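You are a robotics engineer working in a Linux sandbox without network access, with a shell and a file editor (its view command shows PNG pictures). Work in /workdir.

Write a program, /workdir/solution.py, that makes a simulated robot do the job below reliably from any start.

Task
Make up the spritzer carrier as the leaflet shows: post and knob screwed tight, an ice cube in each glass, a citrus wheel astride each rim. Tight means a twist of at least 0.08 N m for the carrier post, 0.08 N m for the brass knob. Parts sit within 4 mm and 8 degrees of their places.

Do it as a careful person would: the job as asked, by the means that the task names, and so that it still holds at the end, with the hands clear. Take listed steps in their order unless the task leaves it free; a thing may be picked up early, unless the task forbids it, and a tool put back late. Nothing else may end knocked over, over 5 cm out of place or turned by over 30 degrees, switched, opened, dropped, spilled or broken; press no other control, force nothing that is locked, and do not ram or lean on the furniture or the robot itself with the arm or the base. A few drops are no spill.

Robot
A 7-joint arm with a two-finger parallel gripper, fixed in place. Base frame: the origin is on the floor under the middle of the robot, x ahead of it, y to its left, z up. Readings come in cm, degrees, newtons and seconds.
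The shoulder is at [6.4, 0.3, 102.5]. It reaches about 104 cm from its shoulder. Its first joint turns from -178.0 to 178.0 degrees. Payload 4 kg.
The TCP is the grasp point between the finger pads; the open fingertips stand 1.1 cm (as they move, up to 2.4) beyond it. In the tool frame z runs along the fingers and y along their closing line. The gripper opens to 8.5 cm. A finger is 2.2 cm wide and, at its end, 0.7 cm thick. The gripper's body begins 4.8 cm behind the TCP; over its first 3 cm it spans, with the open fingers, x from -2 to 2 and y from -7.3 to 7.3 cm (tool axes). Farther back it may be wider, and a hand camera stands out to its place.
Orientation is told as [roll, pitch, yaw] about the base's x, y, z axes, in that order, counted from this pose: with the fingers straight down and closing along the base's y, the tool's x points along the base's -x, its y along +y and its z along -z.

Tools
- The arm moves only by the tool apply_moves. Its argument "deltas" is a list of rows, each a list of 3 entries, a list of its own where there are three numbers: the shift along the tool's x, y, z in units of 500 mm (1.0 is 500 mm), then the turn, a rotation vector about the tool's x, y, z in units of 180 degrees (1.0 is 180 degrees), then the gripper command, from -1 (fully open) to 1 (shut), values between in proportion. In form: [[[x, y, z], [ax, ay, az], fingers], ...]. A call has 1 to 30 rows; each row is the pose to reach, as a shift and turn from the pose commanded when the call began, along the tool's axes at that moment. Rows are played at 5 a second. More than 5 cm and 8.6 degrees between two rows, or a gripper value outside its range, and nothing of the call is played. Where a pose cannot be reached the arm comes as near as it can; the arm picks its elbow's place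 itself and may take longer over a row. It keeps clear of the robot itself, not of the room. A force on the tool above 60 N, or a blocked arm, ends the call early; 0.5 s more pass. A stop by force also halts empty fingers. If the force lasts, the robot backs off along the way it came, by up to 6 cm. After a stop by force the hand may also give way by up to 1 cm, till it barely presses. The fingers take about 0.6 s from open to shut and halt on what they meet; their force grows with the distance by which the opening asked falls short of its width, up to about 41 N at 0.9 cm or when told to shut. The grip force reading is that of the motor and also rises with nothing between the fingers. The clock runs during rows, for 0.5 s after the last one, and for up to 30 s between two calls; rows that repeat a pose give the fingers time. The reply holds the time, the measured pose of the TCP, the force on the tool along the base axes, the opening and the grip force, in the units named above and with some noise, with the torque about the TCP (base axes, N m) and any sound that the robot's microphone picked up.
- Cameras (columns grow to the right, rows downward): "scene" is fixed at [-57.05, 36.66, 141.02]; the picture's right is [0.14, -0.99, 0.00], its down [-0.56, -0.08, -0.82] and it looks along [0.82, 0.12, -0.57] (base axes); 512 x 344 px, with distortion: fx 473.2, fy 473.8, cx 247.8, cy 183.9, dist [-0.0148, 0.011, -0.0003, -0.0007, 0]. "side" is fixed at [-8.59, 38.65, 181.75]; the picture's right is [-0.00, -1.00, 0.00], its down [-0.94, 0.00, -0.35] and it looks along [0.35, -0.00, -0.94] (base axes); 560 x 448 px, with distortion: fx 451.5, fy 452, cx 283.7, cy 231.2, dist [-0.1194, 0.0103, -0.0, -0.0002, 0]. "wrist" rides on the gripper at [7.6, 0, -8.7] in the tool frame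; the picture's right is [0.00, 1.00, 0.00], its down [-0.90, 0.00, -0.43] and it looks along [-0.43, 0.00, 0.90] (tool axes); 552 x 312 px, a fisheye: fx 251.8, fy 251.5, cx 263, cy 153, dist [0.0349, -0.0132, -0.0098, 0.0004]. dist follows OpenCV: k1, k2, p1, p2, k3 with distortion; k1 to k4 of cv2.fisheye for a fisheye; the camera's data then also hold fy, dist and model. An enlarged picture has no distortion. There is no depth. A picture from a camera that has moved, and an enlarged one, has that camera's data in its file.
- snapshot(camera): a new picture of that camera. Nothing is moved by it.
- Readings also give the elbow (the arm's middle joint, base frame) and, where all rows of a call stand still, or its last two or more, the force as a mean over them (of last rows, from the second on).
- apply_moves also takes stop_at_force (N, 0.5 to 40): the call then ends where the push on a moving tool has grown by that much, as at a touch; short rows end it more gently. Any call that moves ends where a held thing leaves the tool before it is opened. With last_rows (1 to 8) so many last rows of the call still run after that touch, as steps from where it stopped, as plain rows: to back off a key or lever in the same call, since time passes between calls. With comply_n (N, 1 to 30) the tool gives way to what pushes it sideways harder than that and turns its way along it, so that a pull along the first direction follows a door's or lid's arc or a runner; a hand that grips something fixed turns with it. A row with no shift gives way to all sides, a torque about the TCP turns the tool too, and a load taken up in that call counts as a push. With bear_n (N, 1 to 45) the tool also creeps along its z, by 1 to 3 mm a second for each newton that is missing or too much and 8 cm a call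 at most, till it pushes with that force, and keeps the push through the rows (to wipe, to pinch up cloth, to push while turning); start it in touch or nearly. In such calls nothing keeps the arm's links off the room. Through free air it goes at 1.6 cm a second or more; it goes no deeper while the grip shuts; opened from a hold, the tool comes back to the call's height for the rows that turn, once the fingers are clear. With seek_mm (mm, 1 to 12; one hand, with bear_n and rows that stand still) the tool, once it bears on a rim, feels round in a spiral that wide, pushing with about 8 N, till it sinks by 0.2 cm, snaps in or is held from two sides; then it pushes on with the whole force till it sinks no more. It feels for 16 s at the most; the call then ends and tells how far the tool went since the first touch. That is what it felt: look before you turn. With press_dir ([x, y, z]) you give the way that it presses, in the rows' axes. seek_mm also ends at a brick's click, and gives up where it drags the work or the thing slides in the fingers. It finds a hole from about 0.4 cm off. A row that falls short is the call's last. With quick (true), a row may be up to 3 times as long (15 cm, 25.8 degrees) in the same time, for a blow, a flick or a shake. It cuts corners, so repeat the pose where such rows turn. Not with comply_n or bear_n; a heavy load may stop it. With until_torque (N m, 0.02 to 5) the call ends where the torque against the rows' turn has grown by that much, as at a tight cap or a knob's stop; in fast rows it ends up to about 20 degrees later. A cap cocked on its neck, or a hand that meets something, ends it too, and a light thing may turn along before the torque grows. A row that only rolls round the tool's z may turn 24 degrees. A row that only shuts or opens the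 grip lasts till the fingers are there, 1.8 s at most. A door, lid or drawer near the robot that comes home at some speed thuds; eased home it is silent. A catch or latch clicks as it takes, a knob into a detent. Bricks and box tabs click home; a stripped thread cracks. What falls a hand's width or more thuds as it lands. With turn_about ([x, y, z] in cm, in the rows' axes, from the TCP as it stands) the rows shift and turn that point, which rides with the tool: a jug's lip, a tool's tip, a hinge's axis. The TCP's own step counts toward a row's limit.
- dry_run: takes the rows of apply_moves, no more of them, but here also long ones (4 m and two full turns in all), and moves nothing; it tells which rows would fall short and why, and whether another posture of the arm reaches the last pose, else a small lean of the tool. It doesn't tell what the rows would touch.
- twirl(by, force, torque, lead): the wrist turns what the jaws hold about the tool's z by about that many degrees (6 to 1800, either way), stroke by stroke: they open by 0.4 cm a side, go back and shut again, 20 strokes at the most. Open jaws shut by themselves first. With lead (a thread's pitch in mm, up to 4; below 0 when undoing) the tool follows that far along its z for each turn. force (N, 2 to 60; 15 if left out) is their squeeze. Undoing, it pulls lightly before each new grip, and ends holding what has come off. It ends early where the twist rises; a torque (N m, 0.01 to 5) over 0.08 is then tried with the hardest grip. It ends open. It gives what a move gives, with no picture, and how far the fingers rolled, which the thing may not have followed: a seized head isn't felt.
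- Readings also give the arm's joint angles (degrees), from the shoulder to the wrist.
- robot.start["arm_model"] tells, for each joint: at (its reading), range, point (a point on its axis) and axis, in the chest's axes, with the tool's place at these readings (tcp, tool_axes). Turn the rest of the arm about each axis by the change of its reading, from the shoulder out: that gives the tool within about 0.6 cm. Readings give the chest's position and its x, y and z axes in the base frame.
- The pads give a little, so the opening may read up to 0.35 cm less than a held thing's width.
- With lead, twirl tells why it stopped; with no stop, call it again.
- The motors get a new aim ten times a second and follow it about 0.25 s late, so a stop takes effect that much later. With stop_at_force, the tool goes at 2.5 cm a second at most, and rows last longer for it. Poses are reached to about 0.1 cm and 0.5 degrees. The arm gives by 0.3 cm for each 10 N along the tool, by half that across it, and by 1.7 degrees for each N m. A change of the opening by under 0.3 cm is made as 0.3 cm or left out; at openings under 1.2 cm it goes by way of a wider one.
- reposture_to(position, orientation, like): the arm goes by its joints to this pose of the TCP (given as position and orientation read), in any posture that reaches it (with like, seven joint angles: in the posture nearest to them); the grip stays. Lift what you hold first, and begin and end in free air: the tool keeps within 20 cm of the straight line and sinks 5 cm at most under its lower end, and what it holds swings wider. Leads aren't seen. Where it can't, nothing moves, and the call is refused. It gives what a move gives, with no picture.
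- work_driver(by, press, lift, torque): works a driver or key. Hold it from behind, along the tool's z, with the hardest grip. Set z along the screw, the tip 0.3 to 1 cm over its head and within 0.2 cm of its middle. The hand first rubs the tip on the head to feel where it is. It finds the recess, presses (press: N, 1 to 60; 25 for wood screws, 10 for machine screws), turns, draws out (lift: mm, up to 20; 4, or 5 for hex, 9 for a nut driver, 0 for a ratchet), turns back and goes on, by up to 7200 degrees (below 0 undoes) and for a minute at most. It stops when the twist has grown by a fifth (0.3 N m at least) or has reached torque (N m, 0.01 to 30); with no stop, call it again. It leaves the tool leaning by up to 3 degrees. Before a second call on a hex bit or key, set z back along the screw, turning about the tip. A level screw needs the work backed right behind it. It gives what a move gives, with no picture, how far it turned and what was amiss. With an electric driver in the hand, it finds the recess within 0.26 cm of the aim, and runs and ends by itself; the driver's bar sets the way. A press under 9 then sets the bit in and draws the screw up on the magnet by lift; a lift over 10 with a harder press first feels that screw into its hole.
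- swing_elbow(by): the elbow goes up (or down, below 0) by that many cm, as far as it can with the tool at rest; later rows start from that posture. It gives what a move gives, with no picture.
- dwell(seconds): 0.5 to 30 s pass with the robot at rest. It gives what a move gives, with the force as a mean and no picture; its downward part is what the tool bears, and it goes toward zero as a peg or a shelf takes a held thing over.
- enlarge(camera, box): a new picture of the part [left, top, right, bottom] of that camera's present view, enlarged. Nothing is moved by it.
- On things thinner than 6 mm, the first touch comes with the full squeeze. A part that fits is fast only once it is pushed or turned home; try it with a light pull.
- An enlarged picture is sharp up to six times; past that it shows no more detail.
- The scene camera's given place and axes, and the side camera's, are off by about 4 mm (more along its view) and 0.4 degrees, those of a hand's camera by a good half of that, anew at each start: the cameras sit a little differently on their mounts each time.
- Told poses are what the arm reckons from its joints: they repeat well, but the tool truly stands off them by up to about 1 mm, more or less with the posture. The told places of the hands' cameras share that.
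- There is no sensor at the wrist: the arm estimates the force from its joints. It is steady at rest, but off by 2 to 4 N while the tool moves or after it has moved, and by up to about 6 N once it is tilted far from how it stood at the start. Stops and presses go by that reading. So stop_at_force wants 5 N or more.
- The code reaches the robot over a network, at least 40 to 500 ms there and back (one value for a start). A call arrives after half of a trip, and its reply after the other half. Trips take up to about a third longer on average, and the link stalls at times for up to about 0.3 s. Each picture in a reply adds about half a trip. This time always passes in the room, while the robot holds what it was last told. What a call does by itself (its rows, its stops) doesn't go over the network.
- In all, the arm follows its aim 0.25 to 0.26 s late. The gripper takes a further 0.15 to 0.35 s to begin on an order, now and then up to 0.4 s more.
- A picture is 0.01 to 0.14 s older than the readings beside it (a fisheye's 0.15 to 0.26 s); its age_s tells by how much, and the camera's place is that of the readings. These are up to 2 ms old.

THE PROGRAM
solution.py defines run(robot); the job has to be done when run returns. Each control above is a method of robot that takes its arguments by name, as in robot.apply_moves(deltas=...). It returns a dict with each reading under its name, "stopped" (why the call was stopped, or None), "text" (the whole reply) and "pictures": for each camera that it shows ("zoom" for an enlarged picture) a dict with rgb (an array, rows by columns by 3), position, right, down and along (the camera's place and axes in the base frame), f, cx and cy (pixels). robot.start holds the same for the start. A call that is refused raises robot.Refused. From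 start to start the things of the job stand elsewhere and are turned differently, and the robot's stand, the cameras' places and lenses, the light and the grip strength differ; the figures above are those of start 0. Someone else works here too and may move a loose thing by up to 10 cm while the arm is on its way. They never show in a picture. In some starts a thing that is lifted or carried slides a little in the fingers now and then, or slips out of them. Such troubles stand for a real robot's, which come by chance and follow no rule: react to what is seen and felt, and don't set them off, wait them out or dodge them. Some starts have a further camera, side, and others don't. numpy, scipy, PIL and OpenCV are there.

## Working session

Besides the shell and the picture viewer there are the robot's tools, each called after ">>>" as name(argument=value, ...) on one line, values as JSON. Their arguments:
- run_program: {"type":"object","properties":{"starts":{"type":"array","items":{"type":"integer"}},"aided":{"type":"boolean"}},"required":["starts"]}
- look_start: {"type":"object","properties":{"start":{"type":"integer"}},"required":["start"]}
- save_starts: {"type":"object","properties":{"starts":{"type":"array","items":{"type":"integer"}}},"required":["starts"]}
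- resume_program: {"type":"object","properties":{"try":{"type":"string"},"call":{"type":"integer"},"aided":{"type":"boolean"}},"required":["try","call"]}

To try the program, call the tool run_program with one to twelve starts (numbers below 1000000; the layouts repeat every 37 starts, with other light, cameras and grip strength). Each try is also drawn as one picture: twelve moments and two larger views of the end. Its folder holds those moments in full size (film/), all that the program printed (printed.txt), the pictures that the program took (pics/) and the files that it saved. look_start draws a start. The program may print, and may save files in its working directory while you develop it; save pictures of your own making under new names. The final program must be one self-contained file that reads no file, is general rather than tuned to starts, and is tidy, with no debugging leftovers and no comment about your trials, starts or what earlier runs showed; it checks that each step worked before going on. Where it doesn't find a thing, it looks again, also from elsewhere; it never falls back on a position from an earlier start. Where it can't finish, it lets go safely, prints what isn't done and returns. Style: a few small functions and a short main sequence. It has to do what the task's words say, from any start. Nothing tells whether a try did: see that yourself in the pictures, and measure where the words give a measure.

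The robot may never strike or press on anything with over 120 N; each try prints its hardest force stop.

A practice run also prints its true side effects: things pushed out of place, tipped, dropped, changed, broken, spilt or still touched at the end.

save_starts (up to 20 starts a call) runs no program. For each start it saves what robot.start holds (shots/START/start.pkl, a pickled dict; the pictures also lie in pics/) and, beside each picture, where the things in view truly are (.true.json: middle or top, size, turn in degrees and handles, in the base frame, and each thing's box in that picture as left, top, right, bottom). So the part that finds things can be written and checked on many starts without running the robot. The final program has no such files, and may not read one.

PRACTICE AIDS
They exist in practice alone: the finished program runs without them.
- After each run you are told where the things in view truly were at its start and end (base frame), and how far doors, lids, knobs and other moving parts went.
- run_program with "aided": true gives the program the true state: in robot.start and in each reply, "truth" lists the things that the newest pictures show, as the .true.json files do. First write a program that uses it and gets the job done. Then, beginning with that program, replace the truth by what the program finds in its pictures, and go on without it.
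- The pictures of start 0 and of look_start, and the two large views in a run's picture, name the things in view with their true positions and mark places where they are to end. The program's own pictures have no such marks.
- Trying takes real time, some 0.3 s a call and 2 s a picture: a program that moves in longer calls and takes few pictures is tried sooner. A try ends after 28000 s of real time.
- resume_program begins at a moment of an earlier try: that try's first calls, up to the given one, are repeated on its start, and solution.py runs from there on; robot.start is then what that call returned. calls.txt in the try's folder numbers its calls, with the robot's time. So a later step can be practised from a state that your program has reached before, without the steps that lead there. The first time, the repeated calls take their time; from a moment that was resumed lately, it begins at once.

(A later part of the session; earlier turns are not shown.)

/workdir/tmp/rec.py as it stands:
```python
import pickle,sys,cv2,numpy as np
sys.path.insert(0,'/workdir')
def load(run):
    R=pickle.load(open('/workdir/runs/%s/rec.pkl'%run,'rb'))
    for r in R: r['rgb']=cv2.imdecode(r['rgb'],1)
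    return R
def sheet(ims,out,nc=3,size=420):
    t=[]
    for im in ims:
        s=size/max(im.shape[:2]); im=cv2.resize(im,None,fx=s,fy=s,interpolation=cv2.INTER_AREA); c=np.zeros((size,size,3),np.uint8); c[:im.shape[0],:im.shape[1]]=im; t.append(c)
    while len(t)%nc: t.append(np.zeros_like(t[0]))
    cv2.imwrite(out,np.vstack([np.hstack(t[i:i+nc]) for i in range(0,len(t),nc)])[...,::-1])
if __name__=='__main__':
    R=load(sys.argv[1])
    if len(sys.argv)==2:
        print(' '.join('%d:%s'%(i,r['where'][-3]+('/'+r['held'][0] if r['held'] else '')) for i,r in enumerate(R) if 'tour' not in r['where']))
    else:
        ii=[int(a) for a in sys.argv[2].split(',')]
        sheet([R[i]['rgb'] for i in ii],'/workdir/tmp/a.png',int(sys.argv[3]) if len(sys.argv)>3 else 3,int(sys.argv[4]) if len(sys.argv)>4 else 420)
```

```bash
cd /workdir && cat src/f_scene.py
```

```text
# ---------------------------------------------------------------- what is where

class Thing:
    def __init__(self, kind, pose, look=None):
        self.kind, self.pose, self.look, self.flavour = kind, pose, look, None

    @property
    def parts(self):
        return [apply(self.pose, part) for part in SHAPES[self.kind]]

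    @property
    def points(self):
        return np.vstack(self.parts)

    @property
    def middle(self):
        return self.points.mean(axis=0)

    @property
    def surround(self):
        """Points round the thing that a picture of it should take in."""
        return np.vstack([self.points, self.middle + rings((np.ptp(self.points[:, :2], axis=0).max() / 2 + 2.5, 0))])

    def refit(self, views):
        """Fit the pose to new views; returns the share of the outline seen and how far the thing was moved."""
        before = self.middle
        pivot = shift(*before) @ turn("z", bearing((self.pose @ inv(self.look.rest))[:, 0]))
        self.pose, share = fit(self.look.outlines, views, self.pose, self.look.play, max(self.look.blur, 0.6), pivot)
        return share, norm(self.middle - before)


class Place:
    """Where the leaflet puts a thing, in the carrier's frame, and from over which pocket it is seen."""

    def __init__(self, kind, offset, pocket=0, flavour=None):
        self.kind, self.offset, self.pocket, self.flavour = kind, offset, pocket, flavour
        self.name = f"{flavour or ''} {kind}".strip()
        self.filled, self.fast = False, kind not in STUDS


def leaflet_places():
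    """Limes go on one diagonal and lemons on the other, each pointing to its corner of the carrier."""
    places = [Place("post", shift(z=DECK)), Place("knob", shift(z=DECK + POST_HEIGHT))]
    for k, pocket in enumerate(POCKETS):
        glass = shift(*pocket, POCKET_FLOOR)
        astride = turn("z", bearing(pocket)) @ shift(RIM_RADIUS, 0, GLASS_HEIGHT - WHEEL_SLOT)
        places += [Place("glass", glass, k), Place("cube", glass @ shift(z=GLASS_FLOOR), k),
                   Place("wheel", glass @ astride, k, ("lime", "lemon")[k % 2])]
    return places


STUDS = {"post": rings((0.36, DECK), (0.36, DECK + CARRIER_STUD)),
         "knob": rings((0.36, DECK + POST_HEIGHT), (0.36, DECK + POST_HEIGHT + POST_STUD))}
SUPPORTS = {"cube": "dish", "wheel": "rack"}
SURVEY = [(0, 42, 0), (-30, 42, 0), (-30, 62, 20), (-8, 62, 20), (14, 62, 20), (36, 62, 20), (30, 42, 0)]
WIDER_SURVEY = [(48, 52, 10), (24, 66, 25), (3, 52, 10), (-20, 66, 25), (-45, 52, 10)]
SURVEY_HEIGHT = TABLE + 36
LIKELY, SURE = 0.3, 0.55


class Scene:
    """Finds the things with the hand's camera and keeps track of them."""

    def __init__(self, arm):
        self.arm, self.cast, self.mount, self.first_sights = arm, None, None, {}
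        self.carrier, self.loose, self.standing, self.area = None, [], [], None
        self.places, self.begun = leaflet_places(), set()
        overview = arm.robot.start["pictures"]["scene"]
        position, along = np.array(overview["position"]), np.array(overview["along"])
        self.azimuth = bearing(position + along * (TABLE - position[2]) / along[2] - arm.shoulder)

    def ahead(self, distance, aside=0.0, height=TABLE):
        return np.r_[self.arm.shoulder[:2], height] + distance * heading(self.azimuth + aside)

    def target(self, place):
        return self.carrier.pose @ place.offset

    def placed(self):
        return [Thing(place.kind, self.target(place)) for place in self.places if place.filled]

    def space(self, ignore=lambda thing: False):
        things = [self.carrier] + self.placed() + self.loose + self.standing
        return Space(self.arm, [thing for thing in things if not ignore(thing)])

    def view(self, picture, screens=()):
        mount = np.eye(4) if self.mount is None else self.mount
        return View(picture, self.cast, mount, picture["fingers"] + list(screens))

    def look(self, points=None, screens=()):
        return self.view(self.arm.picture(points), screens)

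    def tour(self, stations, points=None):
        """Pictures from above the table, each station as (turn aside, distance, lean)."""
        arm, pictures = self.arm, []
        for aside, distance, lean in stations:
            pose = shift(*self.ahead(distance, aside, SURVEY_HEIGHT)) @ hand(self.azimuth + aside, lean)
            if not pictures:
                if self.carrier:
                    arm.travel(pose, self.space())
                arm.reposture(pose)
            arm.follow(arm.between(arm.aim, pose))
            pictures.append(arm.picture(points))
        return pictures

    def survey(self):
        """Look over the whole table, and again from elsewhere if something is missing."""
        pictures, ready = [], False
        for stations in (SURVEY, WIDER_SURVEY):
            for station, picture in zip(stations, self.tour(stations)):
                pictures.append(dict(picture, earlier=self.first_sights.setdefault(station, picture["rgb"])))
            self.cast = colour_cast(pictures) if self.cast is None else self.cast
            ready = ready or self.find_carrier(pictures)
            if ready and self.find_parts(pictures):
                return
        if not ready:
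            raise Trouble("the carrier was not found")

    def find_carrier(self, pictures):
        if self.mount is not None:
            self.track_carrier(pictures, radius=25)
            self.inspect([place for place in self.places if place.kind in self.begun])
            return True
        views = [self.view(picture) for picture in pictures]
        found = search(LOOKS["carrier"], views, self.ahead(52), 45, 3)
        if found and found[0][1] > LIKELY:
            self.carrier, self.standing = Thing("carrier", found[0][0]), [self.find_leaflet(views)]
            self.calibrate(views)
        return self.mount is not None

    def track_carrier(self, pictures, screens=(), radius=3):
        """Follow the carrier if it has shifted or turned, keeping its pockets' identity."""
        look, before = LOOKS["carrier"], self.carrier.pose

        def refit(pose):
            pose = closest_spin("carrier", pose, before)
            hidden = [part for thing in self.placed() for part in Thing(thing.kind, pose @ inv(before) @ thing.pose).parts]
            return fit(look.outlines, [self.view(p, [*screens, *hidden]) for p in pictures], pose, FLAT, 0.8)

        found = [refit(before)]
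        if found[0][1] < 0.7:
            views = [self.view(picture, screens) for picture in pictures]
            found += [refit(pose) for pose, _ in search(look._replace(outlines=look.outlines[:1], signs=look.signs[:1]), views, before[:, 3], radius, 2)]
        pose, share = max(found, key=lambda item: item[1])
        if share < 0.45:
            raise Trouble("the carrier is no longer where it was")
        self.carrier.pose = pose

    def find_leaflet(self, views):
        look = LOOKS["leaflet"]._replace(yaws=self.azimuth - 90 + np.arange(-32, 33, 4))
        found = [fit(look.outlines, views, pose, FLAT, 5.0) for pose, _ in search(look, views, self.ahead(72), 22, 6)]
        if not found:
            raise Trouble("the leaflet was not found")
        return Thing("leaflet", max(found, key=lambda item: item[1])[0])

    def picture_over(self, pocket):
        """A picture of the carrier with the camera straight above one of its pockets."""
        arm, spot = self.arm, apply(self.carrier.pose, np.r_[POCKETS[pocket], 33])
        ahead = bearing(spot - arm.shoulder)
        side = ahead + np.clip(wrap(bearing(spot - self.carrier.middle) - ahead), -135, 135)
        arm.gap = OPEN
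        arm.travel(arm.lifted(shift(*spot) @ hand(side, 12) @ shift(*-arm.camera[:3, 3]), 0), self.space())
        return arm.picture(self.carrier.points)

    def pictures_over(self, pockets):
        ahead = bearing(self.carrier.middle - self.arm.shoulder) - bearing(self.carrier.pose[:, 0])
        return {k: self.picture_over(k) for k in sorted(pockets, key=lambda k: wrap(bearing(POCKETS[k]) - ahead))}

    def inspect(self, places):
        """See from above which of these places hold their things."""
        pictures = self.pictures_over({place.pocket for place in places})
        if pictures:
            self.track_carrier(pictures.values())
        for place in places:
            self.judge(place, self.view(pictures[place.pocket]))

    def judge(self, place, view):
        target, outlines = self.target(place), OUTLINES[place.kind]
        if place.kind == "post":
            outlines = [Outline(SHAPES["post"][-1:], "yellow", 0.6)]
        spread, starts = {"glass": ((0.3, 0.3, 0.1, 0, 0, 0), [np.eye(4)]),
                          "cube": ((0.5, 0.5, 0, 0, 0, 15), [turn("z", yaw) for yaw in (0, 30, -30)]),
                          "wheel": ((0.3, 0.3, 0.1, 0, 0, 5), [np.eye(4)])
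                          }.get(place.kind, ((0.05, 0.05, 0.5, 0, 0, 0), [shift(z=0.4)]))
        pose, share = max((fit(outlines, [view], target @ start, spread, 0.7) for start in starts), key=lambda item: item[1])
        if place.kind in STUDS:
            place.filled = place.fast or share > LIKELY
        else:
            place.filled = share > SURE and (place.kind == "cube" or near(pose, target, 0.4, 8))
        return pose, share

    def calibrate(self, views):
        """Look at the carrier from four sides, to fit both its pose and the camera's true mount."""
        close = [self.view(picture) for picture in self.pictures_over(range(4)).values()]
        self.carrier.pose, _ = fit(OUTLINES["carrier"], close + views, self.carrier.pose, FLAT + (0.25,) * 6, 0.8)
        self.mount = close[0].mount
        grid = apply(self.carrier.pose, level_grid((0, 0), 9, DECK, 0.2))
        along_y, along_x = np.gradient(ndimage.gaussian_filter(seen_from_above(close, "light", grid)[0], 2))
        if np.median(abs(along_x)) > np.median(abs(along_y)):
            self.carrier.pose = self.carrier.pose @ turn("z", 90)

    def missing(self, kind):
        return (sum(place.kind == kind and not place.filled for place in self.places)
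                - sum(thing.kind == kind for thing in self.loose))

    def find_parts(self, pictures):
        """Find the things that are still to be placed; tells whether all of them were seen."""
        views, kinds = [self.view(picture) for picture in pictures], ("post", "cube", "wheel", "knob", "glass")
        self.loose = [thing for thing in self.loose for share, moved in [thing.refit(views)] if share > 0.45 and moved < 0.4]
        if self.area is None:
            for kind in kinds:
                for share, thing in self.candidates(kind, [LOOKS[kind]], views):
                    if self.missing(kind) > 0 and share > 0.45 and self.is_free(thing):
                        self.adopt(thing, views)
            self.area = np.vstack([thing.middle for thing in self.loose] + [self.carrier.points, self.standing[0].points[:4]])
        for kind in kinds:
            if self.missing(kind) > 0:
                self.find_strays(kind, pictures)
        return all(self.missing(kind) <= 0 for kind in kinds)

    def candidates(self, kind, looks, views, centre=None, radius=55):
        centre, count = (self.ahead(52), 12) if centre is None else (centre, 2)
        found = [(share, Thing(kind, pose, look)) for look in looks for pose, share in search(look, views, centre, radius, count)]
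        return sorted(found, key=lambda item: -item[0])

    def is_free(self, thing):
        """Whether no known thing takes up this one's room; the carrier's deck may bear it."""
        on_deck = thing.points[:, 2].min() > TABLE + DECK - 0.6
        others = self.standing[:1] + self.loose + self.placed()
        apart = KDTree(np.vstack([apply(other.pose, SKINS[other.kind])[:, :2] for other in others])).query(thing.middle[:2])[0]
        at_hand = self.area is None or outside(self.area, thing.middle) < 15
        return at_hand and apart > 1.2 and on_deck == (abs(apply(inv(self.carrier.pose), thing.middle)[:2]).max() < 9.8)

    def adopt(self, thing, views):
        """Note a thing that was found, and the rack or dish under it."""
        if thing.kind in SUPPORTS and thing.look is LOOKS[thing.kind]:
            self.standing.append(Thing(SUPPORTS[thing.kind], thing.pose))
        elif thing.kind == "wheel":
            thing.pose = find_slot(views, thing.pose)
        elif thing.kind == "glass" and thing.pose[2, 2] < 0.5:
            thing.pose = find_foot(views, thing.pose)
        if thing.kind == "wheel":
            flesh = apply(thing.pose, [[(-1.0, 0, 1.0), (0, 0, 1.5), (1.0, 0, 1.0)]])
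            thing.flavour = "lime" if seen_from_above(views, "red", flesh)[0].mean() < -0.12 else "lemon"
        self.loose.append(thing)

    def find_strays(self, kind, pictures):
        """Seek things that were moved or have fallen, and make sure of each in close pictures from all sides."""
        looks = [LOOKS[kind]] * (kind in SUPPORTS) + ON_TABLE[kind]
        on_deck = [look._replace(rest=raised(look.rest, DECK), height=look.height + DECK) for look in ON_TABLE[kind]]
        known = [thing for thing in self.standing + self.loose + self.placed() if thing.kind != SUPPORTS.get(kind)]
        screens = [part for thing in known for part in thing.parts]
        found = (self.candidates(kind, looks, [self.view(p, screens + self.carrier.parts) for p in pictures])
                 + self.candidates(kind, on_deck, [self.view(p, screens) for p in pictures], self.carrier.middle, 12))
        found = (thing for share, thing in sorted(found, key=lambda item: -item[0]) if share > 0.2 and self.is_free(thing))
        for rough in islice(found, 4):
            views = [self.view(picture, screens) for picture in self.tour(SURVEY, rough.surround)]
            for share, thing in self.candidates(kind, looks + on_deck, views, rough.middle, 2.5)[:1]:
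                if share > SURE and self.is_free(thing):
                    self.adopt(thing, views)
            if self.missing(kind) <= 0:
                return

    def sight(self, thing):
        """Measure a loose thing anew from where the hand is."""
        share, moved = thing.refit([self.look(thing.surround)])
        if share < 0.45 or moved > 0.8:
            raise Trouble(f"the {thing.kind} is no longer where it was")


def closest_spin(kind, pose, like):
    """The pose, turned about the thing's axis without making a difference, that is closest to another."""
    spin = bearing((inv(pose) @ like)[:, 0])
    return pose @ turn("z", spin if SYMMETRY[kind] < 90 else round(spin / SYMMETRY[kind]) * SYMMETRY[kind])
```

```bash
cd /workdir && cat src/g_job.py; cat tmp/dev.py
```

```text
# ---------------------------------------------------------------- the job

# Ice is crushed unless the fingers stop just short of its width; inside a glass they have little room to open.
ICE_GRIP, ICE_RELEASE = 2.68, 3.0
# How far above its place a thing first meets it, how low it is brought, and below what height it is seated.
Entry = namedtuple("Entry", "meets lowest seated")
ENTRY = {"post": Entry(CARRIER_STUD, 0.1, 0.85), "knob": Entry(POST_STUD, 0.5, 1.3),
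         "glass": Entry(DECK - POCKET_FLOOR, -0.2, 0.6), "cube": Entry(GLASS_HEIGHT - GLASS_FLOOR, 5.25, 6.1),
         "wheel": Entry(3.1, 0.05, 0.6)}


class Job:
    def __init__(self, robot):
        self.arm = Arm(robot)
        self.scene = Scene(self.arm)
        self.held, self.grasp, self.in_hand = None, None, None

    # -- choosing

    def goal(self, place):
        """The pose in which the thing is let go."""
        return raised(self.scene.target(place), ENTRY["cube"].lowest * (place.kind == "cube"))

    def space_for(self, thing, place):
        """The obstacles to a thing's move: all but the thing, what it rests on and the glass that takes it."""
        support = thing.look is LOOKS[thing.kind] and SUPPORTS.get(thing.kind)
        goal = self.goal(place)[:2, 3]
        return self.scene.space(lambda other: other is thing or other.kind == support or (
            thing.kind in SUPPORTS and other.kind == "glass" and norm(other.pose[:2, 3] - goal) < 4))

    def plan(self, thing, source, place):
        return plan_move(self.space_for(thing, place), thing.kind, source, self.goal(place), self.scene.area)

    def choose(self, place):
        """The loose thing that is easiest to bring to the place, and the plan for it."""
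        things = [thing for thing in self.scene.loose if (thing.kind, thing.flavour) == (place.kind, place.flavour)]
        if not things:
            raise Trouble(f"no {place.name} was found")
        best = NO_PLAN, None
        for thing in sorted(things, key=lambda thing: abs(norm(thing.middle - self.arm.shoulder) - 55)):
            best = min(best, (self.plan(thing, thing.pose, place), thing), key=lambda item: item[0].cost)
            if best[0].cost < 0.5:
                break
        return best if best[1] else self.make_room(things[0], place)

    def make_room(self, wanted, place):
        """A plan that shifts a thing which is hard to get at, or else one of its neighbours."""
        def suits(spot):
            if thing is wanted:
                return self.plan(wanted, spot, place).grasp
            return norm(spot[:3, 3] - wanted.middle) > 20

        for thing in sorted(self.scene.loose, key=lambda thing: norm(thing.middle - wanted.middle)):
            if norm(thing.middle - wanted.middle) < 18 and any(thing.look is look for look in ON_TABLE[thing.kind]):
                space = self.scene.space(lambda other: other is thing)
                plan = plan_shift(space, thing.kind, thing.pose, self.scene.area, thing.look.rest, suits)
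                if plan.grasp:
                    return plan, thing
        raise Trouble(f"the {place.name} is out of reach")

    # -- taking

    def take(self, thing, plan):
        arm, grasp = self.arm, plan.grasp
        thing.pose, arm.gap = plan.source, OPEN
        arm.travel(thing.pose @ grasp.tool @ shift(z=-STAND_OFF), self.scene.space())
        self.scene.sight(thing)
        arm.gap = grasp.loose
        arm.move(thing.pose @ grasp.tool @ shift(z=-STAND_OFF + 1.5))
        if arm.feel(thing.pose @ grasp.tool) > 0.4:
            raise Trouble(f"something is in the way of the {thing.kind}")
        self.held, self.grasp, self.in_hand = thing, grasp, inv(arm.at) @ thing.pose
        self.in_hand[1, 3] = 0
        arm.grip(ICE_GRIP if thing.kind == "cube" else 0)
        self.scene.loose.remove(thing)
        arm.load = apply(self.in_hand, SKINS[thing.kind])
        self.check_grip()
        arm.follow([arm.lifted(arm.aim, h) for h in np.arange(0.5, 5, 0.75)])
        self.check_grip()

    def check_grip(self):
        if not -0.45 < self.arm.reply["finger_gap"] - self.grasp.width < 0.3:
            raise Trouble(f"the {self.held.kind} is not in the fingers")

    def measure_held(self, view):
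        """See how the thing lies in the fingers now, as it may have slid down or tilted."""
        arm, kind = self.arm, self.held.kind
        pinch = apply(arm.at, [0, 0, finger_tip(self.grasp.width) - self.grasp.bite])
        pivot = shift(*pinch) @ turn("z", bearing(arm.at[:, 1]) - 90)
        spread = {"post": (0.2, 0.03, 0.3, 0.2, 2, 0.2), "glass": (0.1, 0.03, 0.5, 0.2, 1.5, 0.2)}.get(kind, (0.06, 0.03, 0.4, 0.2, 0.5, 0.2))
        found = []
        for sunk in (0, 0.6, 1.2, 1.8):
            found.append(fit(OUTLINES[kind], [view], raised(arm.at @ self.in_hand, -sunk), spread, 0.6, pivot))
            if found[-1][1] > 0.75:
                break
        pose, share = max(found, key=lambda item: item[1])
        if share < LIKELY:
            raise Trouble(f"the {kind} has slid in the fingers")
        self.in_hand = inv(arm.at) @ pose
        arm.load = apply(self.in_hand, SKINS[kind])

    # -- putting down

    def tool_for(self, pose):
        return pose @ inv(self.in_hand)

    def held_parts(self):
        return [apply(self.arm.at @ self.in_hand, part) for part in SHAPES[self.held.kind]]

    def let_go(self, gap=None):
        self.arm.grip(gap or self.grasp.loose)
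        self.held, self.arm.load = None, None

    def withdraw(self):
        self.arm.play([self.arm.lifted(self.arm.aim, h) for h in (0.5, 1.5, 3, 5, 7, 9, 9)])

    def set_aside(self, pose):
        """Put the held thing down, by feel alone if its lie in the fingers cannot be seen."""
        arm, thing = self.arm, self.held
        arm.travel(arm.lifted(self.tool_for(pose), 4), self.scene.space())
        with suppress(Trouble):
            self.measure_held(self.look_at_held())
        arm.feel(self.tool_for(raised(pose, -0.15)), 0.3)
        self.let_go()
        thing.pose = pose
        self.scene.loose.append(thing)
        self.withdraw()

    def look_at_held(self):
        return self.scene.look(np.vstack(self.held_parts()))

    def line_up(self, place, spin):
        """Bring the held thing just over its place, by what the camera sees of both."""
        arm, scene, kind = self.arm, self.scene, place.kind

        def over(height):
            return self.tool_for(raised(scene.target(place) @ spin, ENTRY[kind].meets + height))

        arm.travel(over(2.5), scene.space())
        self.check_grip()
        scene.track_carrier([arm.picture(scene.carrier.points)], self.held_parts())
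        if kind in STUDS:
            view = scene.look(np.vstack(self.held_parts() + [apply(scene.carrier.pose, STUDS[kind])]))
            self.measure_held(view)
            pose, share = fit([Outline([STUDS[kind]], "yellow", 0.6)], [view], scene.carrier.pose, (0.1, 0.1, 0, 0, 0, 0), 0.3)
            if share > LIKELY:
                scene.carrier.pose = pose
        else:
            self.measure_held(self.look_at_held())
        arm.move(over(0.6), 1.0)

    def lower(self, place, spin):
        """Lower the held thing till it rests; returns its height over its place."""
        target = self.scene.target(place) @ spin
        self.arm.feel(self.tool_for(raised(target, ENTRY[place.kind].lowest)), 0.2)
        return (self.arm.at @ self.in_hand)[2, 3] - target[2, 3]

    def put(self, place, spin):
        """Put the held thing into its place; the knob is turned a little, till its thread has taken."""
        arm, kind = self.arm, place.kind
        if kind == "knob":
            spin = inv(self.scene.target(place)) @ self.wound_up(self.scene.target(place))
        for _ in range(3):
            self.line_up(place, spin)
            if self.lower(place, spin) < ENTRY[kind].seated:
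                break
        else:
            raise Trouble(f"the {kind} does not go into its place")
        if kind == "knob":
            arm.play([arm.aim @ turn("z", angle) for angle in (90, 180)], bear_n=5)
        self.let_go({"post": FROM_ABOVE["post"].loose, "cube": ICE_RELEASE}.get(kind))
        place.filled = True
        self.withdraw()

    # -- screwing

    def wound_up(self, pose):
        """The pose turned so that the wrist, holding the thing from above, has room for a long stroke."""
        return shift(*pose[:3, 3]) @ turn("z", bearing(pose[:3, 3] - self.arm.shoulder) + 80)

    def screw(self, place):
        arm, grasp = self.arm, FROM_ABOVE[place.kind]
        tool = self.wound_up(raised(self.scene.target(place), ENTRY[place.kind].meets / 3)) @ grasp.tool
        arm.gap = grasp.loose
        arm.travel(raised(tool, 6), self.scene.space())
        if arm.feel(tool) > 0.4:
            raise Trouble(f"the {place.kind} does not stand on its stud")
        for _ in range(6):
            place.fast = arm.twirl()
            if place.fast:
                return self.withdraw()
            arm.follow(arm.between(arm.aim, self.wound_up(arm.at) @ hand(0)))
            arm.raise_elbow()
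        raise Trouble(f"the {place.kind} does not get tight")

    # -- one step

    def bring(self, place):
        for _ in range(6):
            plan, thing = self.choose(place)
            spin = inv(self.goal(place)) @ plan.target
            self.take(thing, plan)
            if norm(spin[:3, 3]) < 0.01:
                return self.put(place, spin)
            self.set_aside(plan.target)
            thing.look = min(ON_TABLE[thing.kind], key=lambda look: abs(look.rest[2, 2] - thing.pose[2, 2]))
        raise Trouble(f"the {place.name} could not be brought within reach")

    def fill(self, place):
        self.scene.begun.add(place.kind)
        if not place.filled:
            self.bring(place)
        if not place.fast:
            self.screw(place)
        self.scene.inspect([place])
        if not place.filled:
            raise Trouble(f"the {place.name} does not sit in its place")

    def next_place(self):
        """The leaflet's order; within a step the far side of the carrier comes first."""
        order = list(ENTRY)
        return min((place for place in self.scene.places if not (place.filled and place.fast)), default=None,
                   key=lambda place: (order.index(place.kind), -norm(self.scene.target(place)[:3, 3] - self.arm.shoulder)))

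    def holding(self):
        return self.arm.load is not None and self.arm.reply["finger_gap"] > 0.4

    def recover(self):
        """Get clear after a trouble. What is still held goes back to where it came from, or else straight down."""
        arm = self.arm
        with suppress(Trouble, arm.robot.Refused):
            if self.holding():
                self.withdraw()
                self.set_aside(self.held.pose)
        with suppress(Trouble, arm.robot.Refused):
            if self.holding():
                arm.feel(raised(arm.aim, TABLE - lowest(arm.aim, arm.gap, arm.load)))
                self.let_go()
        with suppress(Trouble, arm.robot.Refused):
            self.held, arm.load = None, None
            self.withdraw()
            arm.grip(OPEN)


def run(robot):
    job = Job(robot)
    for _ in range(6):
        try:
            job.scene.survey()
            while place := job.next_place():
                job.fill(place)
            job.scene.inspect(job.scene.places)
            if not job.next_place():
                break
        except (Trouble, robot.Refused) as trouble:
            print(trouble)
            job.recover()
# development wrapper: logs calls, fits and truth; appended after the program
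import sys,pickle,time,traceback
np.set_printoptions(precision=2,suppress=True,linewidth=200,sign=' ')
T0=time.time(); _run=run; REC=[]; DEPTH=[0]; LAST={}
def P(*a): print(' '*DEPTH[0]+' '.join(str(x) for x in a))
def fmt(p): return '(%.2f %.2f %.2f|%.1f t%.1f)'%(*p[:3,3],bearing(p[:,0]) if abs(p[2,2])>.7 else bearing(p[:,2]),angle_between(p[:3,2],UP))
KNOWN=('time','position','orientation','wrist_force','mean force','torque','finger_gap','grasp_force','joint angles','elbow','chest position','chest axes',"joints allow a turn about the tool's z of")
class Proxy:
    def __init__(s,r): s._r=r; s.start=r.start; s.Refused=r.Refused; s.n=0
    def __getattr__(s,name):
        f=getattr(s._r,name)
        def call(**kw):
            r=f(**kw); s.n+=1
            if name=='enlarge':
                LAST['truth']=r.get('truth'); P('#%d pic%d'%(s.n,len(REC)),kw['box'])
                z=dict(r['pictures']['zoom']); z['rgb']=cv2.imencode('.png',z['rgb'])[1]
                REC.append(dict(z,tool=JOB.arm.at,gap=JOB.arm.reply['finger_gap'],truth=r.get('truth'),where=[f.name for f in traceback.extract_stack()[:-1] if f.name not in('w','call')][-6:],
                    held=JOB.held and (JOB.held.kind,JOB.in_hand.copy(),tuple(JOB.grasp)),carrier=JOB.scene.carrier and JOB.scene.carrier.pose.copy(),mount=JOB.scene.mount,cast=JOB.scene.cast,filled=[p.filled for p in JOB.scene.places]))
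            else:
                extra=[l[:110] for l in r['text'].split('\n') if l.split(':')[0] not in KNOWN and l.strip()]
                P('#%d'%s.n,name[:7],len(kw.get('deltas',[])) or '',{k:v for k,v in kw.items() if k not in('deltas','position','orientation','like')} or '','t',r.get('time'),'r%d'%(time.time()-T0),r.get('position'),'F',r.get('wrist_force'),'gap',r.get('finger_gap'),r.get('grasp_force'),'q'+','.join('%d'%q for q in r.get('joint angles',[])),extra or '')
            return r
        return call
def logged(owner,name,before=None,after=None):
    f=getattr(owner,name) if owner else globals()[name]
    def w(*a,**k):
        if before: P(name,before(*a,**k))
        DEPTH[0]+=bool(before)
        try: r=f(*a,**k)
        except Trouble as e:
            if not getattr(e,'told',0): P('TROUBLE in',name,e); e.told=1
            raise
        finally: DEPTH[0]-=bool(before)
        if after and (t:=after(r,*a,**k)): P('->',name,t)
        return r
    setattr(owner,name,w) if owner else globals().__setitem__(name,w)
def true_of(kind,xyz):
    ts=[t for t in LAST.get('truth') or [] if kind in t['name'].split()[-1]]
    if not ts: return ''
    t=min(ts,key=lambda t:norm(np.array(t['centre'])-xyz)); return 'TRUE %s y%s t%s z%s'%(t['centre'],t['yaw'],t['tilt'],t['foot_top_z'])
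_search=search
def search(*a,**k):
    LAST['quiet']=1
    try: r=_search(*a,**k)
    finally: LAST['quiet']=0
    P('search',[k for k,l in OUTLINES.items() if l is a[0].outlines],a[0].height,' '.join('%.0f,%.0f:%.2f'%(*p[:2,3],q) for p,q in r[:8])); return r
logged(None,'fit',after=lambda r,o,v,p,*a,**k: None if LAST.get('quiet') or 1 else '%s q%.2f moved %s'%(fmt(r[0]),r[1],np.r_[r[0][:3,3]-p[:3,3],difference(p,r[0])[3:]]))
logged(Scene,'survey',lambda s:'',lambda r,s:'mount %s carrier %s '%(difference(np.eye(4),s.mount),fmt(s.carrier.pose))+' '.join((t.flavour or t.kind)+fmt(t.pose) for t in s.loose+s.standing[:1]))
logged(Scene,'find_strays',lambda s,k,p:k)
logged(Scene,'adopt',after=lambda r,s,t,v:s.area is not None and '%s %s %s %s'%(t.flavour or t.kind,t.middle,fmt(t.pose),true_of(t.kind,t.middle)))
logged(Scene,'sight',after=lambda r,s,t,*a:qs()[-5:]+'%s %s'%(t.middle,true_of(t.kind,t.middle)))
logged(Scene,'track_carrier',after=lambda r,s,*a,**k:qs()+fmt(s.carrier.pose)+true_of('carrier',s.carrier.middle))
logged(Scene,'judge',after=lambda r,s,p,v:'%s %s q%.2f off %s %s'%(p.name,p.filled,r[1],difference(s.target(p),r[0]),true_of(p.kind,Thing(p.kind,s.target(p)).middle)))
OFF={}
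logged(Scene,'judge',after=lambda r,s,p,v:OFF.__setitem__((p.kind,p.pocket),difference(s.target(p),r[0])))
logged(Job,'fill',lambda s,p:'==== %s %s'%(p.name,fmt(s.scene.target(p))))
logged(Job,'take',lambda s,t,p:'%s %s cost %.1f %s'%(t.kind,fmt(t.pose),p.cost,tuple(p.grasp)))
_fit=fit
def fit(*a,**k):
    r=_fit(*a,**k); LAST['q']=(LAST.get('q',[])+['%.2f'%r[1]])[-4:]; return r
def qs():
    q=LAST.pop('q',[]); return 'q'+','.join(q)+' '
logged(Job,'measure_held',after=lambda r,s,*a:qs()+'%s vs plan %s %s'%(Thing(s.held.kind,s.arm.at@s.in_hand).middle,difference(np.eye(4),s.in_hand@s.grasp.tool),true_of(s.held.kind,s.arm.at[:3,3])))
logged(Job,'lower',after=lambda r,*a:'%.2f'%r)
for n in ('put','set_aside','screw','line_up','recover','make_room'):
    if hasattr(Job,n): logged(Job,n,lambda *a,**k:'')
_init=Job.__init__
def _i(s,r):
    global JOB; JOB=s; _init(s,r)
Job.__init__=_i
def run(robot):
    out=sys.stdout; sys.stdout=open('log.txt','w',buffering=1); t=time.time(); msg=''
    try: _run(Proxy(robot))
    except Exception: traceback.print_exc(file=sys.stdout); msg=traceback.format_exc().strip().split('\n')[-1]
    pickle.dump(REC,open('rec.pkl','wb')); print('real',time.time()-t); sys.stdout=out
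    tr=[];cur=''
    for l in open('log.txt'):
        if '====' in l: cur=l.split('====')[1].split('(')[0].strip()
        if 'TROUBLE' in l: tr.append(cur+':'+l.strip()[11:60])
    print(sum(p.filled for p in JOB.scene.places),'filled',int(time.time()-t),'s',msg,tr,' '.join('%s %.2f/%.0f'%(k[0][0],norm(o[:2]),wrap(o[5],90)) for k,o in sorted(OFF.items()) if k[0] in('cube','wheel')))
```

```bash
cd /workdir && ls runs | tail -40 | tr '\n' ' '; ls tmp; cat tmp/x3.py; cat tmp/lg.sh; cat tmp/sub.py; cat tmp/off.py; nproc
```

```text
003_start0 004_start0 005_start0 006_start0 007_start0 008_start0 008_start17 008_start2 008_start8 009_start0 010_start0 011_start0 012_start0 013_start0 013_start3 014_start3 014_start5 015_start5 016_start5 017_start5 018_start5 019_start5 020_start5 021_start5 022_start5 023_start5 024_start5 025_start1 025_start2 025_start4 025_start6 026_start5 027_start5 028_start3 029_start4 029_start7 030_start7 031_start7 032_start9 a.png
arm0.py
b.png
cal.py
d.py
dev.py
e1.py
exp.py
g.py
kin.py
leaf.py
leaflets.pkl
lg.sh
lib0.py
m_scene0.png
m_scene1.png
m_scene2.png
m_scene3.png
m_side0.png
m_side1.png
m_side2.png
m_side3.png
mc.py
mc.txt
mm.py
mont.py
o1.py
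o1.txt
o2.py
o2.txt
off.py
pt.py
rec.py
sub.py
t.py
truth.py
vis0.py
vt.py
w.py
x1.py
x2.py
x3.py
def _run(robot):
    job=Job(robot); sc,arm=job.scene,job.arm; sc.survey(); rng=np.random.default_rng()
    for kind,tilt in DROPS:
        try:
            things=[t for t in sc.loose if t.kind==kind]; place=[p for p in sc.places if p.kind==kind][0]
            thing=things[rng.integers(len(things))]; space=job.space_for(thing,place)
            cost,grasp,src=rank_grasps(space,kind,thing.pose,GRASPS[kind],True)[0]
            job.take(thing,Plan(cost,grasp,src,None))
            spot=next(free_spots(sc.space(),'glass',sc.area,shift(),(0,)))
            q=arm.at; goal=shift(*(spot[:3,3]-thing.middle)[:2],3)@q; goal=shift(*goal[:3,3])@turn('z',wrap(bearing(spot[:3,3])-bearing(q[:,0])-(90 if kind=='wheel' else 0)*np.sign(wrap(bearing(spot[:3,3])-bearing(q[:,0])))))@shift(*-goal[:3,3])@goal
            arm.travel(goal,sc.space())
            ax='x' if kind=='wheel' else 'y'
            c=shift(*(arm.at@job.in_hand@shift(z=4*(kind=='glass')))[:3,3])@turn('z',bearing(arm.at[:,0]))
            arm.move(c@turn(ax,-tilt)@inv(c)@arm.aim)
            arm.load=None; job.held=None; arm.grip(OPEN); arm.grip(OPEN); job.withdraw()
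            sc.survey()
            if sc.missing(kind)>0: print('LOST',kind); sc.places.remove([p for p in sc.places if p.kind==kind][-1]); continue
            thing=sc.loose[-1]; place=[p for p in sc.places if (p.kind,p.flavour)==(kind,thing.flavour)][0]
            for _ in range(4):
                plan=job.plan(thing,thing.pose,place); t2=thing
                if not plan.grasp: plan,t2=job.make_room(thing,place)
                print('PLAN',t2.kind,plan.cost,tuple(plan.grasp))
                if norm((inv(job.goal(place))@plan.target)[:3,3])<0.01: break
                job.take(t2,plan); job.set_aside(plan.target); t2.look=min(ON_TABLE[t2.kind], key=lambda look: abs(look.rest[2, 2] - t2.pose[2, 2]))
                arm.picture(t2.surround); print('STAGED',t2.middle,true_of(t2.kind,t2.middle))
        except Trouble as e: print('DROP fail',e); job.recover(); sc.survey()
DROPS=[('knob',55),('wheel',30),('wheel',-30),('glass',55)]
#!/bin/sh
# brief log: lg.sh run [pattern]
awk '/^ *#/ && !/stopped|heard|swing|twirl|repost/ {next} /^ *search/ {next} /^ *(put|line_up) *$/ {next} {print}' /workdir/runs/$1/log.txt | sed 's/; the commanded pose.*//; s/the force on the tool changed by as much as was asked/touch/; s/{[^}]*}//; s/  */ /g' | cut -c1-${2:-175}
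def sub(f,a,b):
    f='/workdir/'+f; s=open(f).read(); assert s.count(a)==1,(f,a,s.count(a)); open(f,'w').write(s.replace(a,b))
def between(f,a,b,new):
    f='/workdir/'+f; s=open(f).read(); i=s.index(a); j=s.index(b,i) if b else len(s); open(f,'w').write(s[:i]+new+s[j:])
import sys; sys.path.insert(0,'/workdir/tmp')
import rec
exec(open('/workdir/final.py').read())
np.set_printoptions(precision=2,suppress=True,linewidth=200,sign=' ')
def mk(r,screens=()):
    r=dict(r,fingers=[apply(r['tool'],p) for p in finger_shape(r['gap'])])
    return View(r,r['cast'] if r['cast'] is not None else colour_cast([r]),r['mount'] if r['mount'] is not None else np.eye(4),r['fingers']+list(screens))
def true(r,kind,xyz):
    ts=[t for t in r['truth'] or [] if kind in t['name'].split()[-1]]
    return min(ts,key=lambda t:norm(np.array(t['centre'])-xyz)) if ts else None
def draw(r,v,outs,pose,col=(0,255,0),im=None):
    im=r['rgb'].copy() if im is None else im
    for o in outs:
        p,_=v.silhouette(o.parts,pose)
        if len(p):
            for u in v.project(apply(pose,p)): cv2.circle(im,(int(round(u[0]*4)),int(round(u[1]*4))),5,col,-1,cv2.LINE_AA,2)
    return im
def fmt(p): return '(%.2f %.2f %.2f|%.1f t%.1f)'%(*p[:3,3],bearing(p[:,0]) if abs(p[2,2])>.7 else bearing(p[:,2]),angle_between(p[:3,2],UP))
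2
```

View /workdir/start0/pics/000_scene.png

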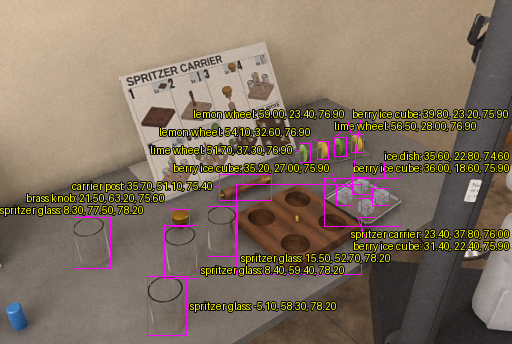

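```bash
cd /workdir && cat tmp/leaf.py; cat tmp/rec.py; ls -la tmp/leaflets.pkl; ls runs/025_start2 runs/025_start2/film; ls shots | wc -l; cat tmp/mc.txt
```

```text
__name__='x'; exec(open('tmp/vt.py').read())
out={}; ims=[]
for s in range(37):
    S=pickle.load(open(f'shots/{s}/start.pkl','rb')); c=S['pictures']['scene']; H=c['position']+c['along']*(74-c['position'][2])/c['along'][2]
    az=bearing(H-[6,0,0]); v=View(c,colour_cast([c]),np.eye(4),[])
    look=LOOKS['leaflet']._replace(yaws=np.arange(az-120,az-59,4))
    f=search(look,[v],np.array([6,0,0])+70*heading(az),18,3); pose,q,sc=f[0]
    pose,q=fit(look.outlines,[v],pose,FLAT,3)
    out[s]=pose; im=c['rgb'].copy(); cv2.polylines(im,[cv2.convexHull(np.int32(v.project(apply(pose,SHAPES['leaflet'][0]))))],True,(255,0,0),2)
    print(s,'%.0f %.0f %.2f %.2f'%(norm(pose[:2,3]-[6,0]),bearing(pose[:,0])-az+90,q,sc),end=' | ')
    ims.append(cv2.resize(im,(256,172),interpolation=cv2.INTER_AREA))
pickle.dump(out,open('tmp/leaflets.pkl','wb')); sheet(ims,7)
import pickle,sys,cv2,numpy as np
sys.path.insert(0,'/workdir')
def load(run):
    R=pickle.load(open('/workdir/runs/%s/rec.pkl'%run,'rb'))
    for r in R: r['rgb']=cv2.imdecode(r['rgb'],1)
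    return R
def sheet(ims,out,nc=3,size=420):
    t=[]
    for im in ims:
        s=size/max(im.shape[:2]); im=cv2.resize(im,None,fx=s,fy=s,interpolation=cv2.INTER_AREA); c=np.zeros((size,size,3),np.uint8); c[:im.shape[0],:im.shape[1]]=im; t.append(c)
    while len(t)%nc: t.append(np.zeros_like(t[0]))
    cv2.imwrite(out,np.vstack([np.hstack(t[i:i+nc]) for i in range(0,len(t),nc)])[...,::-1])
if __name__=='__main__':
    R=load(sys.argv[1])
    if len(sys.argv)==2:
        print(' '.join('%d:%s'%(i,r['where'][-3]+('/'+r['held'][0] if r['held'] else '')) for i,r in enumerate(R) if 'tour' not in r['where']))
    else:
        ii=[int(a) for a in sys.argv[2].split(',')]
        sheet([R[i]['rgb'] for i in ii],'/workdir/tmp/a.png',int(sys.argv[3]) if len(sys.argv)>3 else 3,int(sys.argv[4]) if len(sys.argv)>4 else 420)
-rw-r--r-- 1 agent agent 6116 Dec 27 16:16 tmp/leaflets.pkl
runs/025_start2:
calls.txt
film
film.png
log.txt
pics
printed.txt
rec.pkl
solution.py

runs/025_start2/film:
00_0s.png
01_25s.png
02_58s.png
03_94s.png
04_123s.png
05_226s.png
06_344s.png
07_480s.png
08_596s.png
09_737s.png
10_863s.png
11_1038s.png
37
```

```bash
cd /workdir && python3 tmp/rec.py 025_start2 2,3,4,5 2 600; ls runs/025_start2/pics | head; cat runs/025_start2/printed.txt | head -30
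```

```text
000_scene.json
000_scene.png
000_side.json
000_side.png
000_wrist.json
000_wrist.png
004_zoom.json
004_zoom.png
006_zoom.json
006_zoom.png
14 filled 436 s  ['glass:take the glass is not in the fingers'] c 0.40/11 c 0.03/-0 c 0.03/-0 c 0.17/2 w 0.14/0 w 0.09/-1 w 0.18/-0 w 0.39/-0
```

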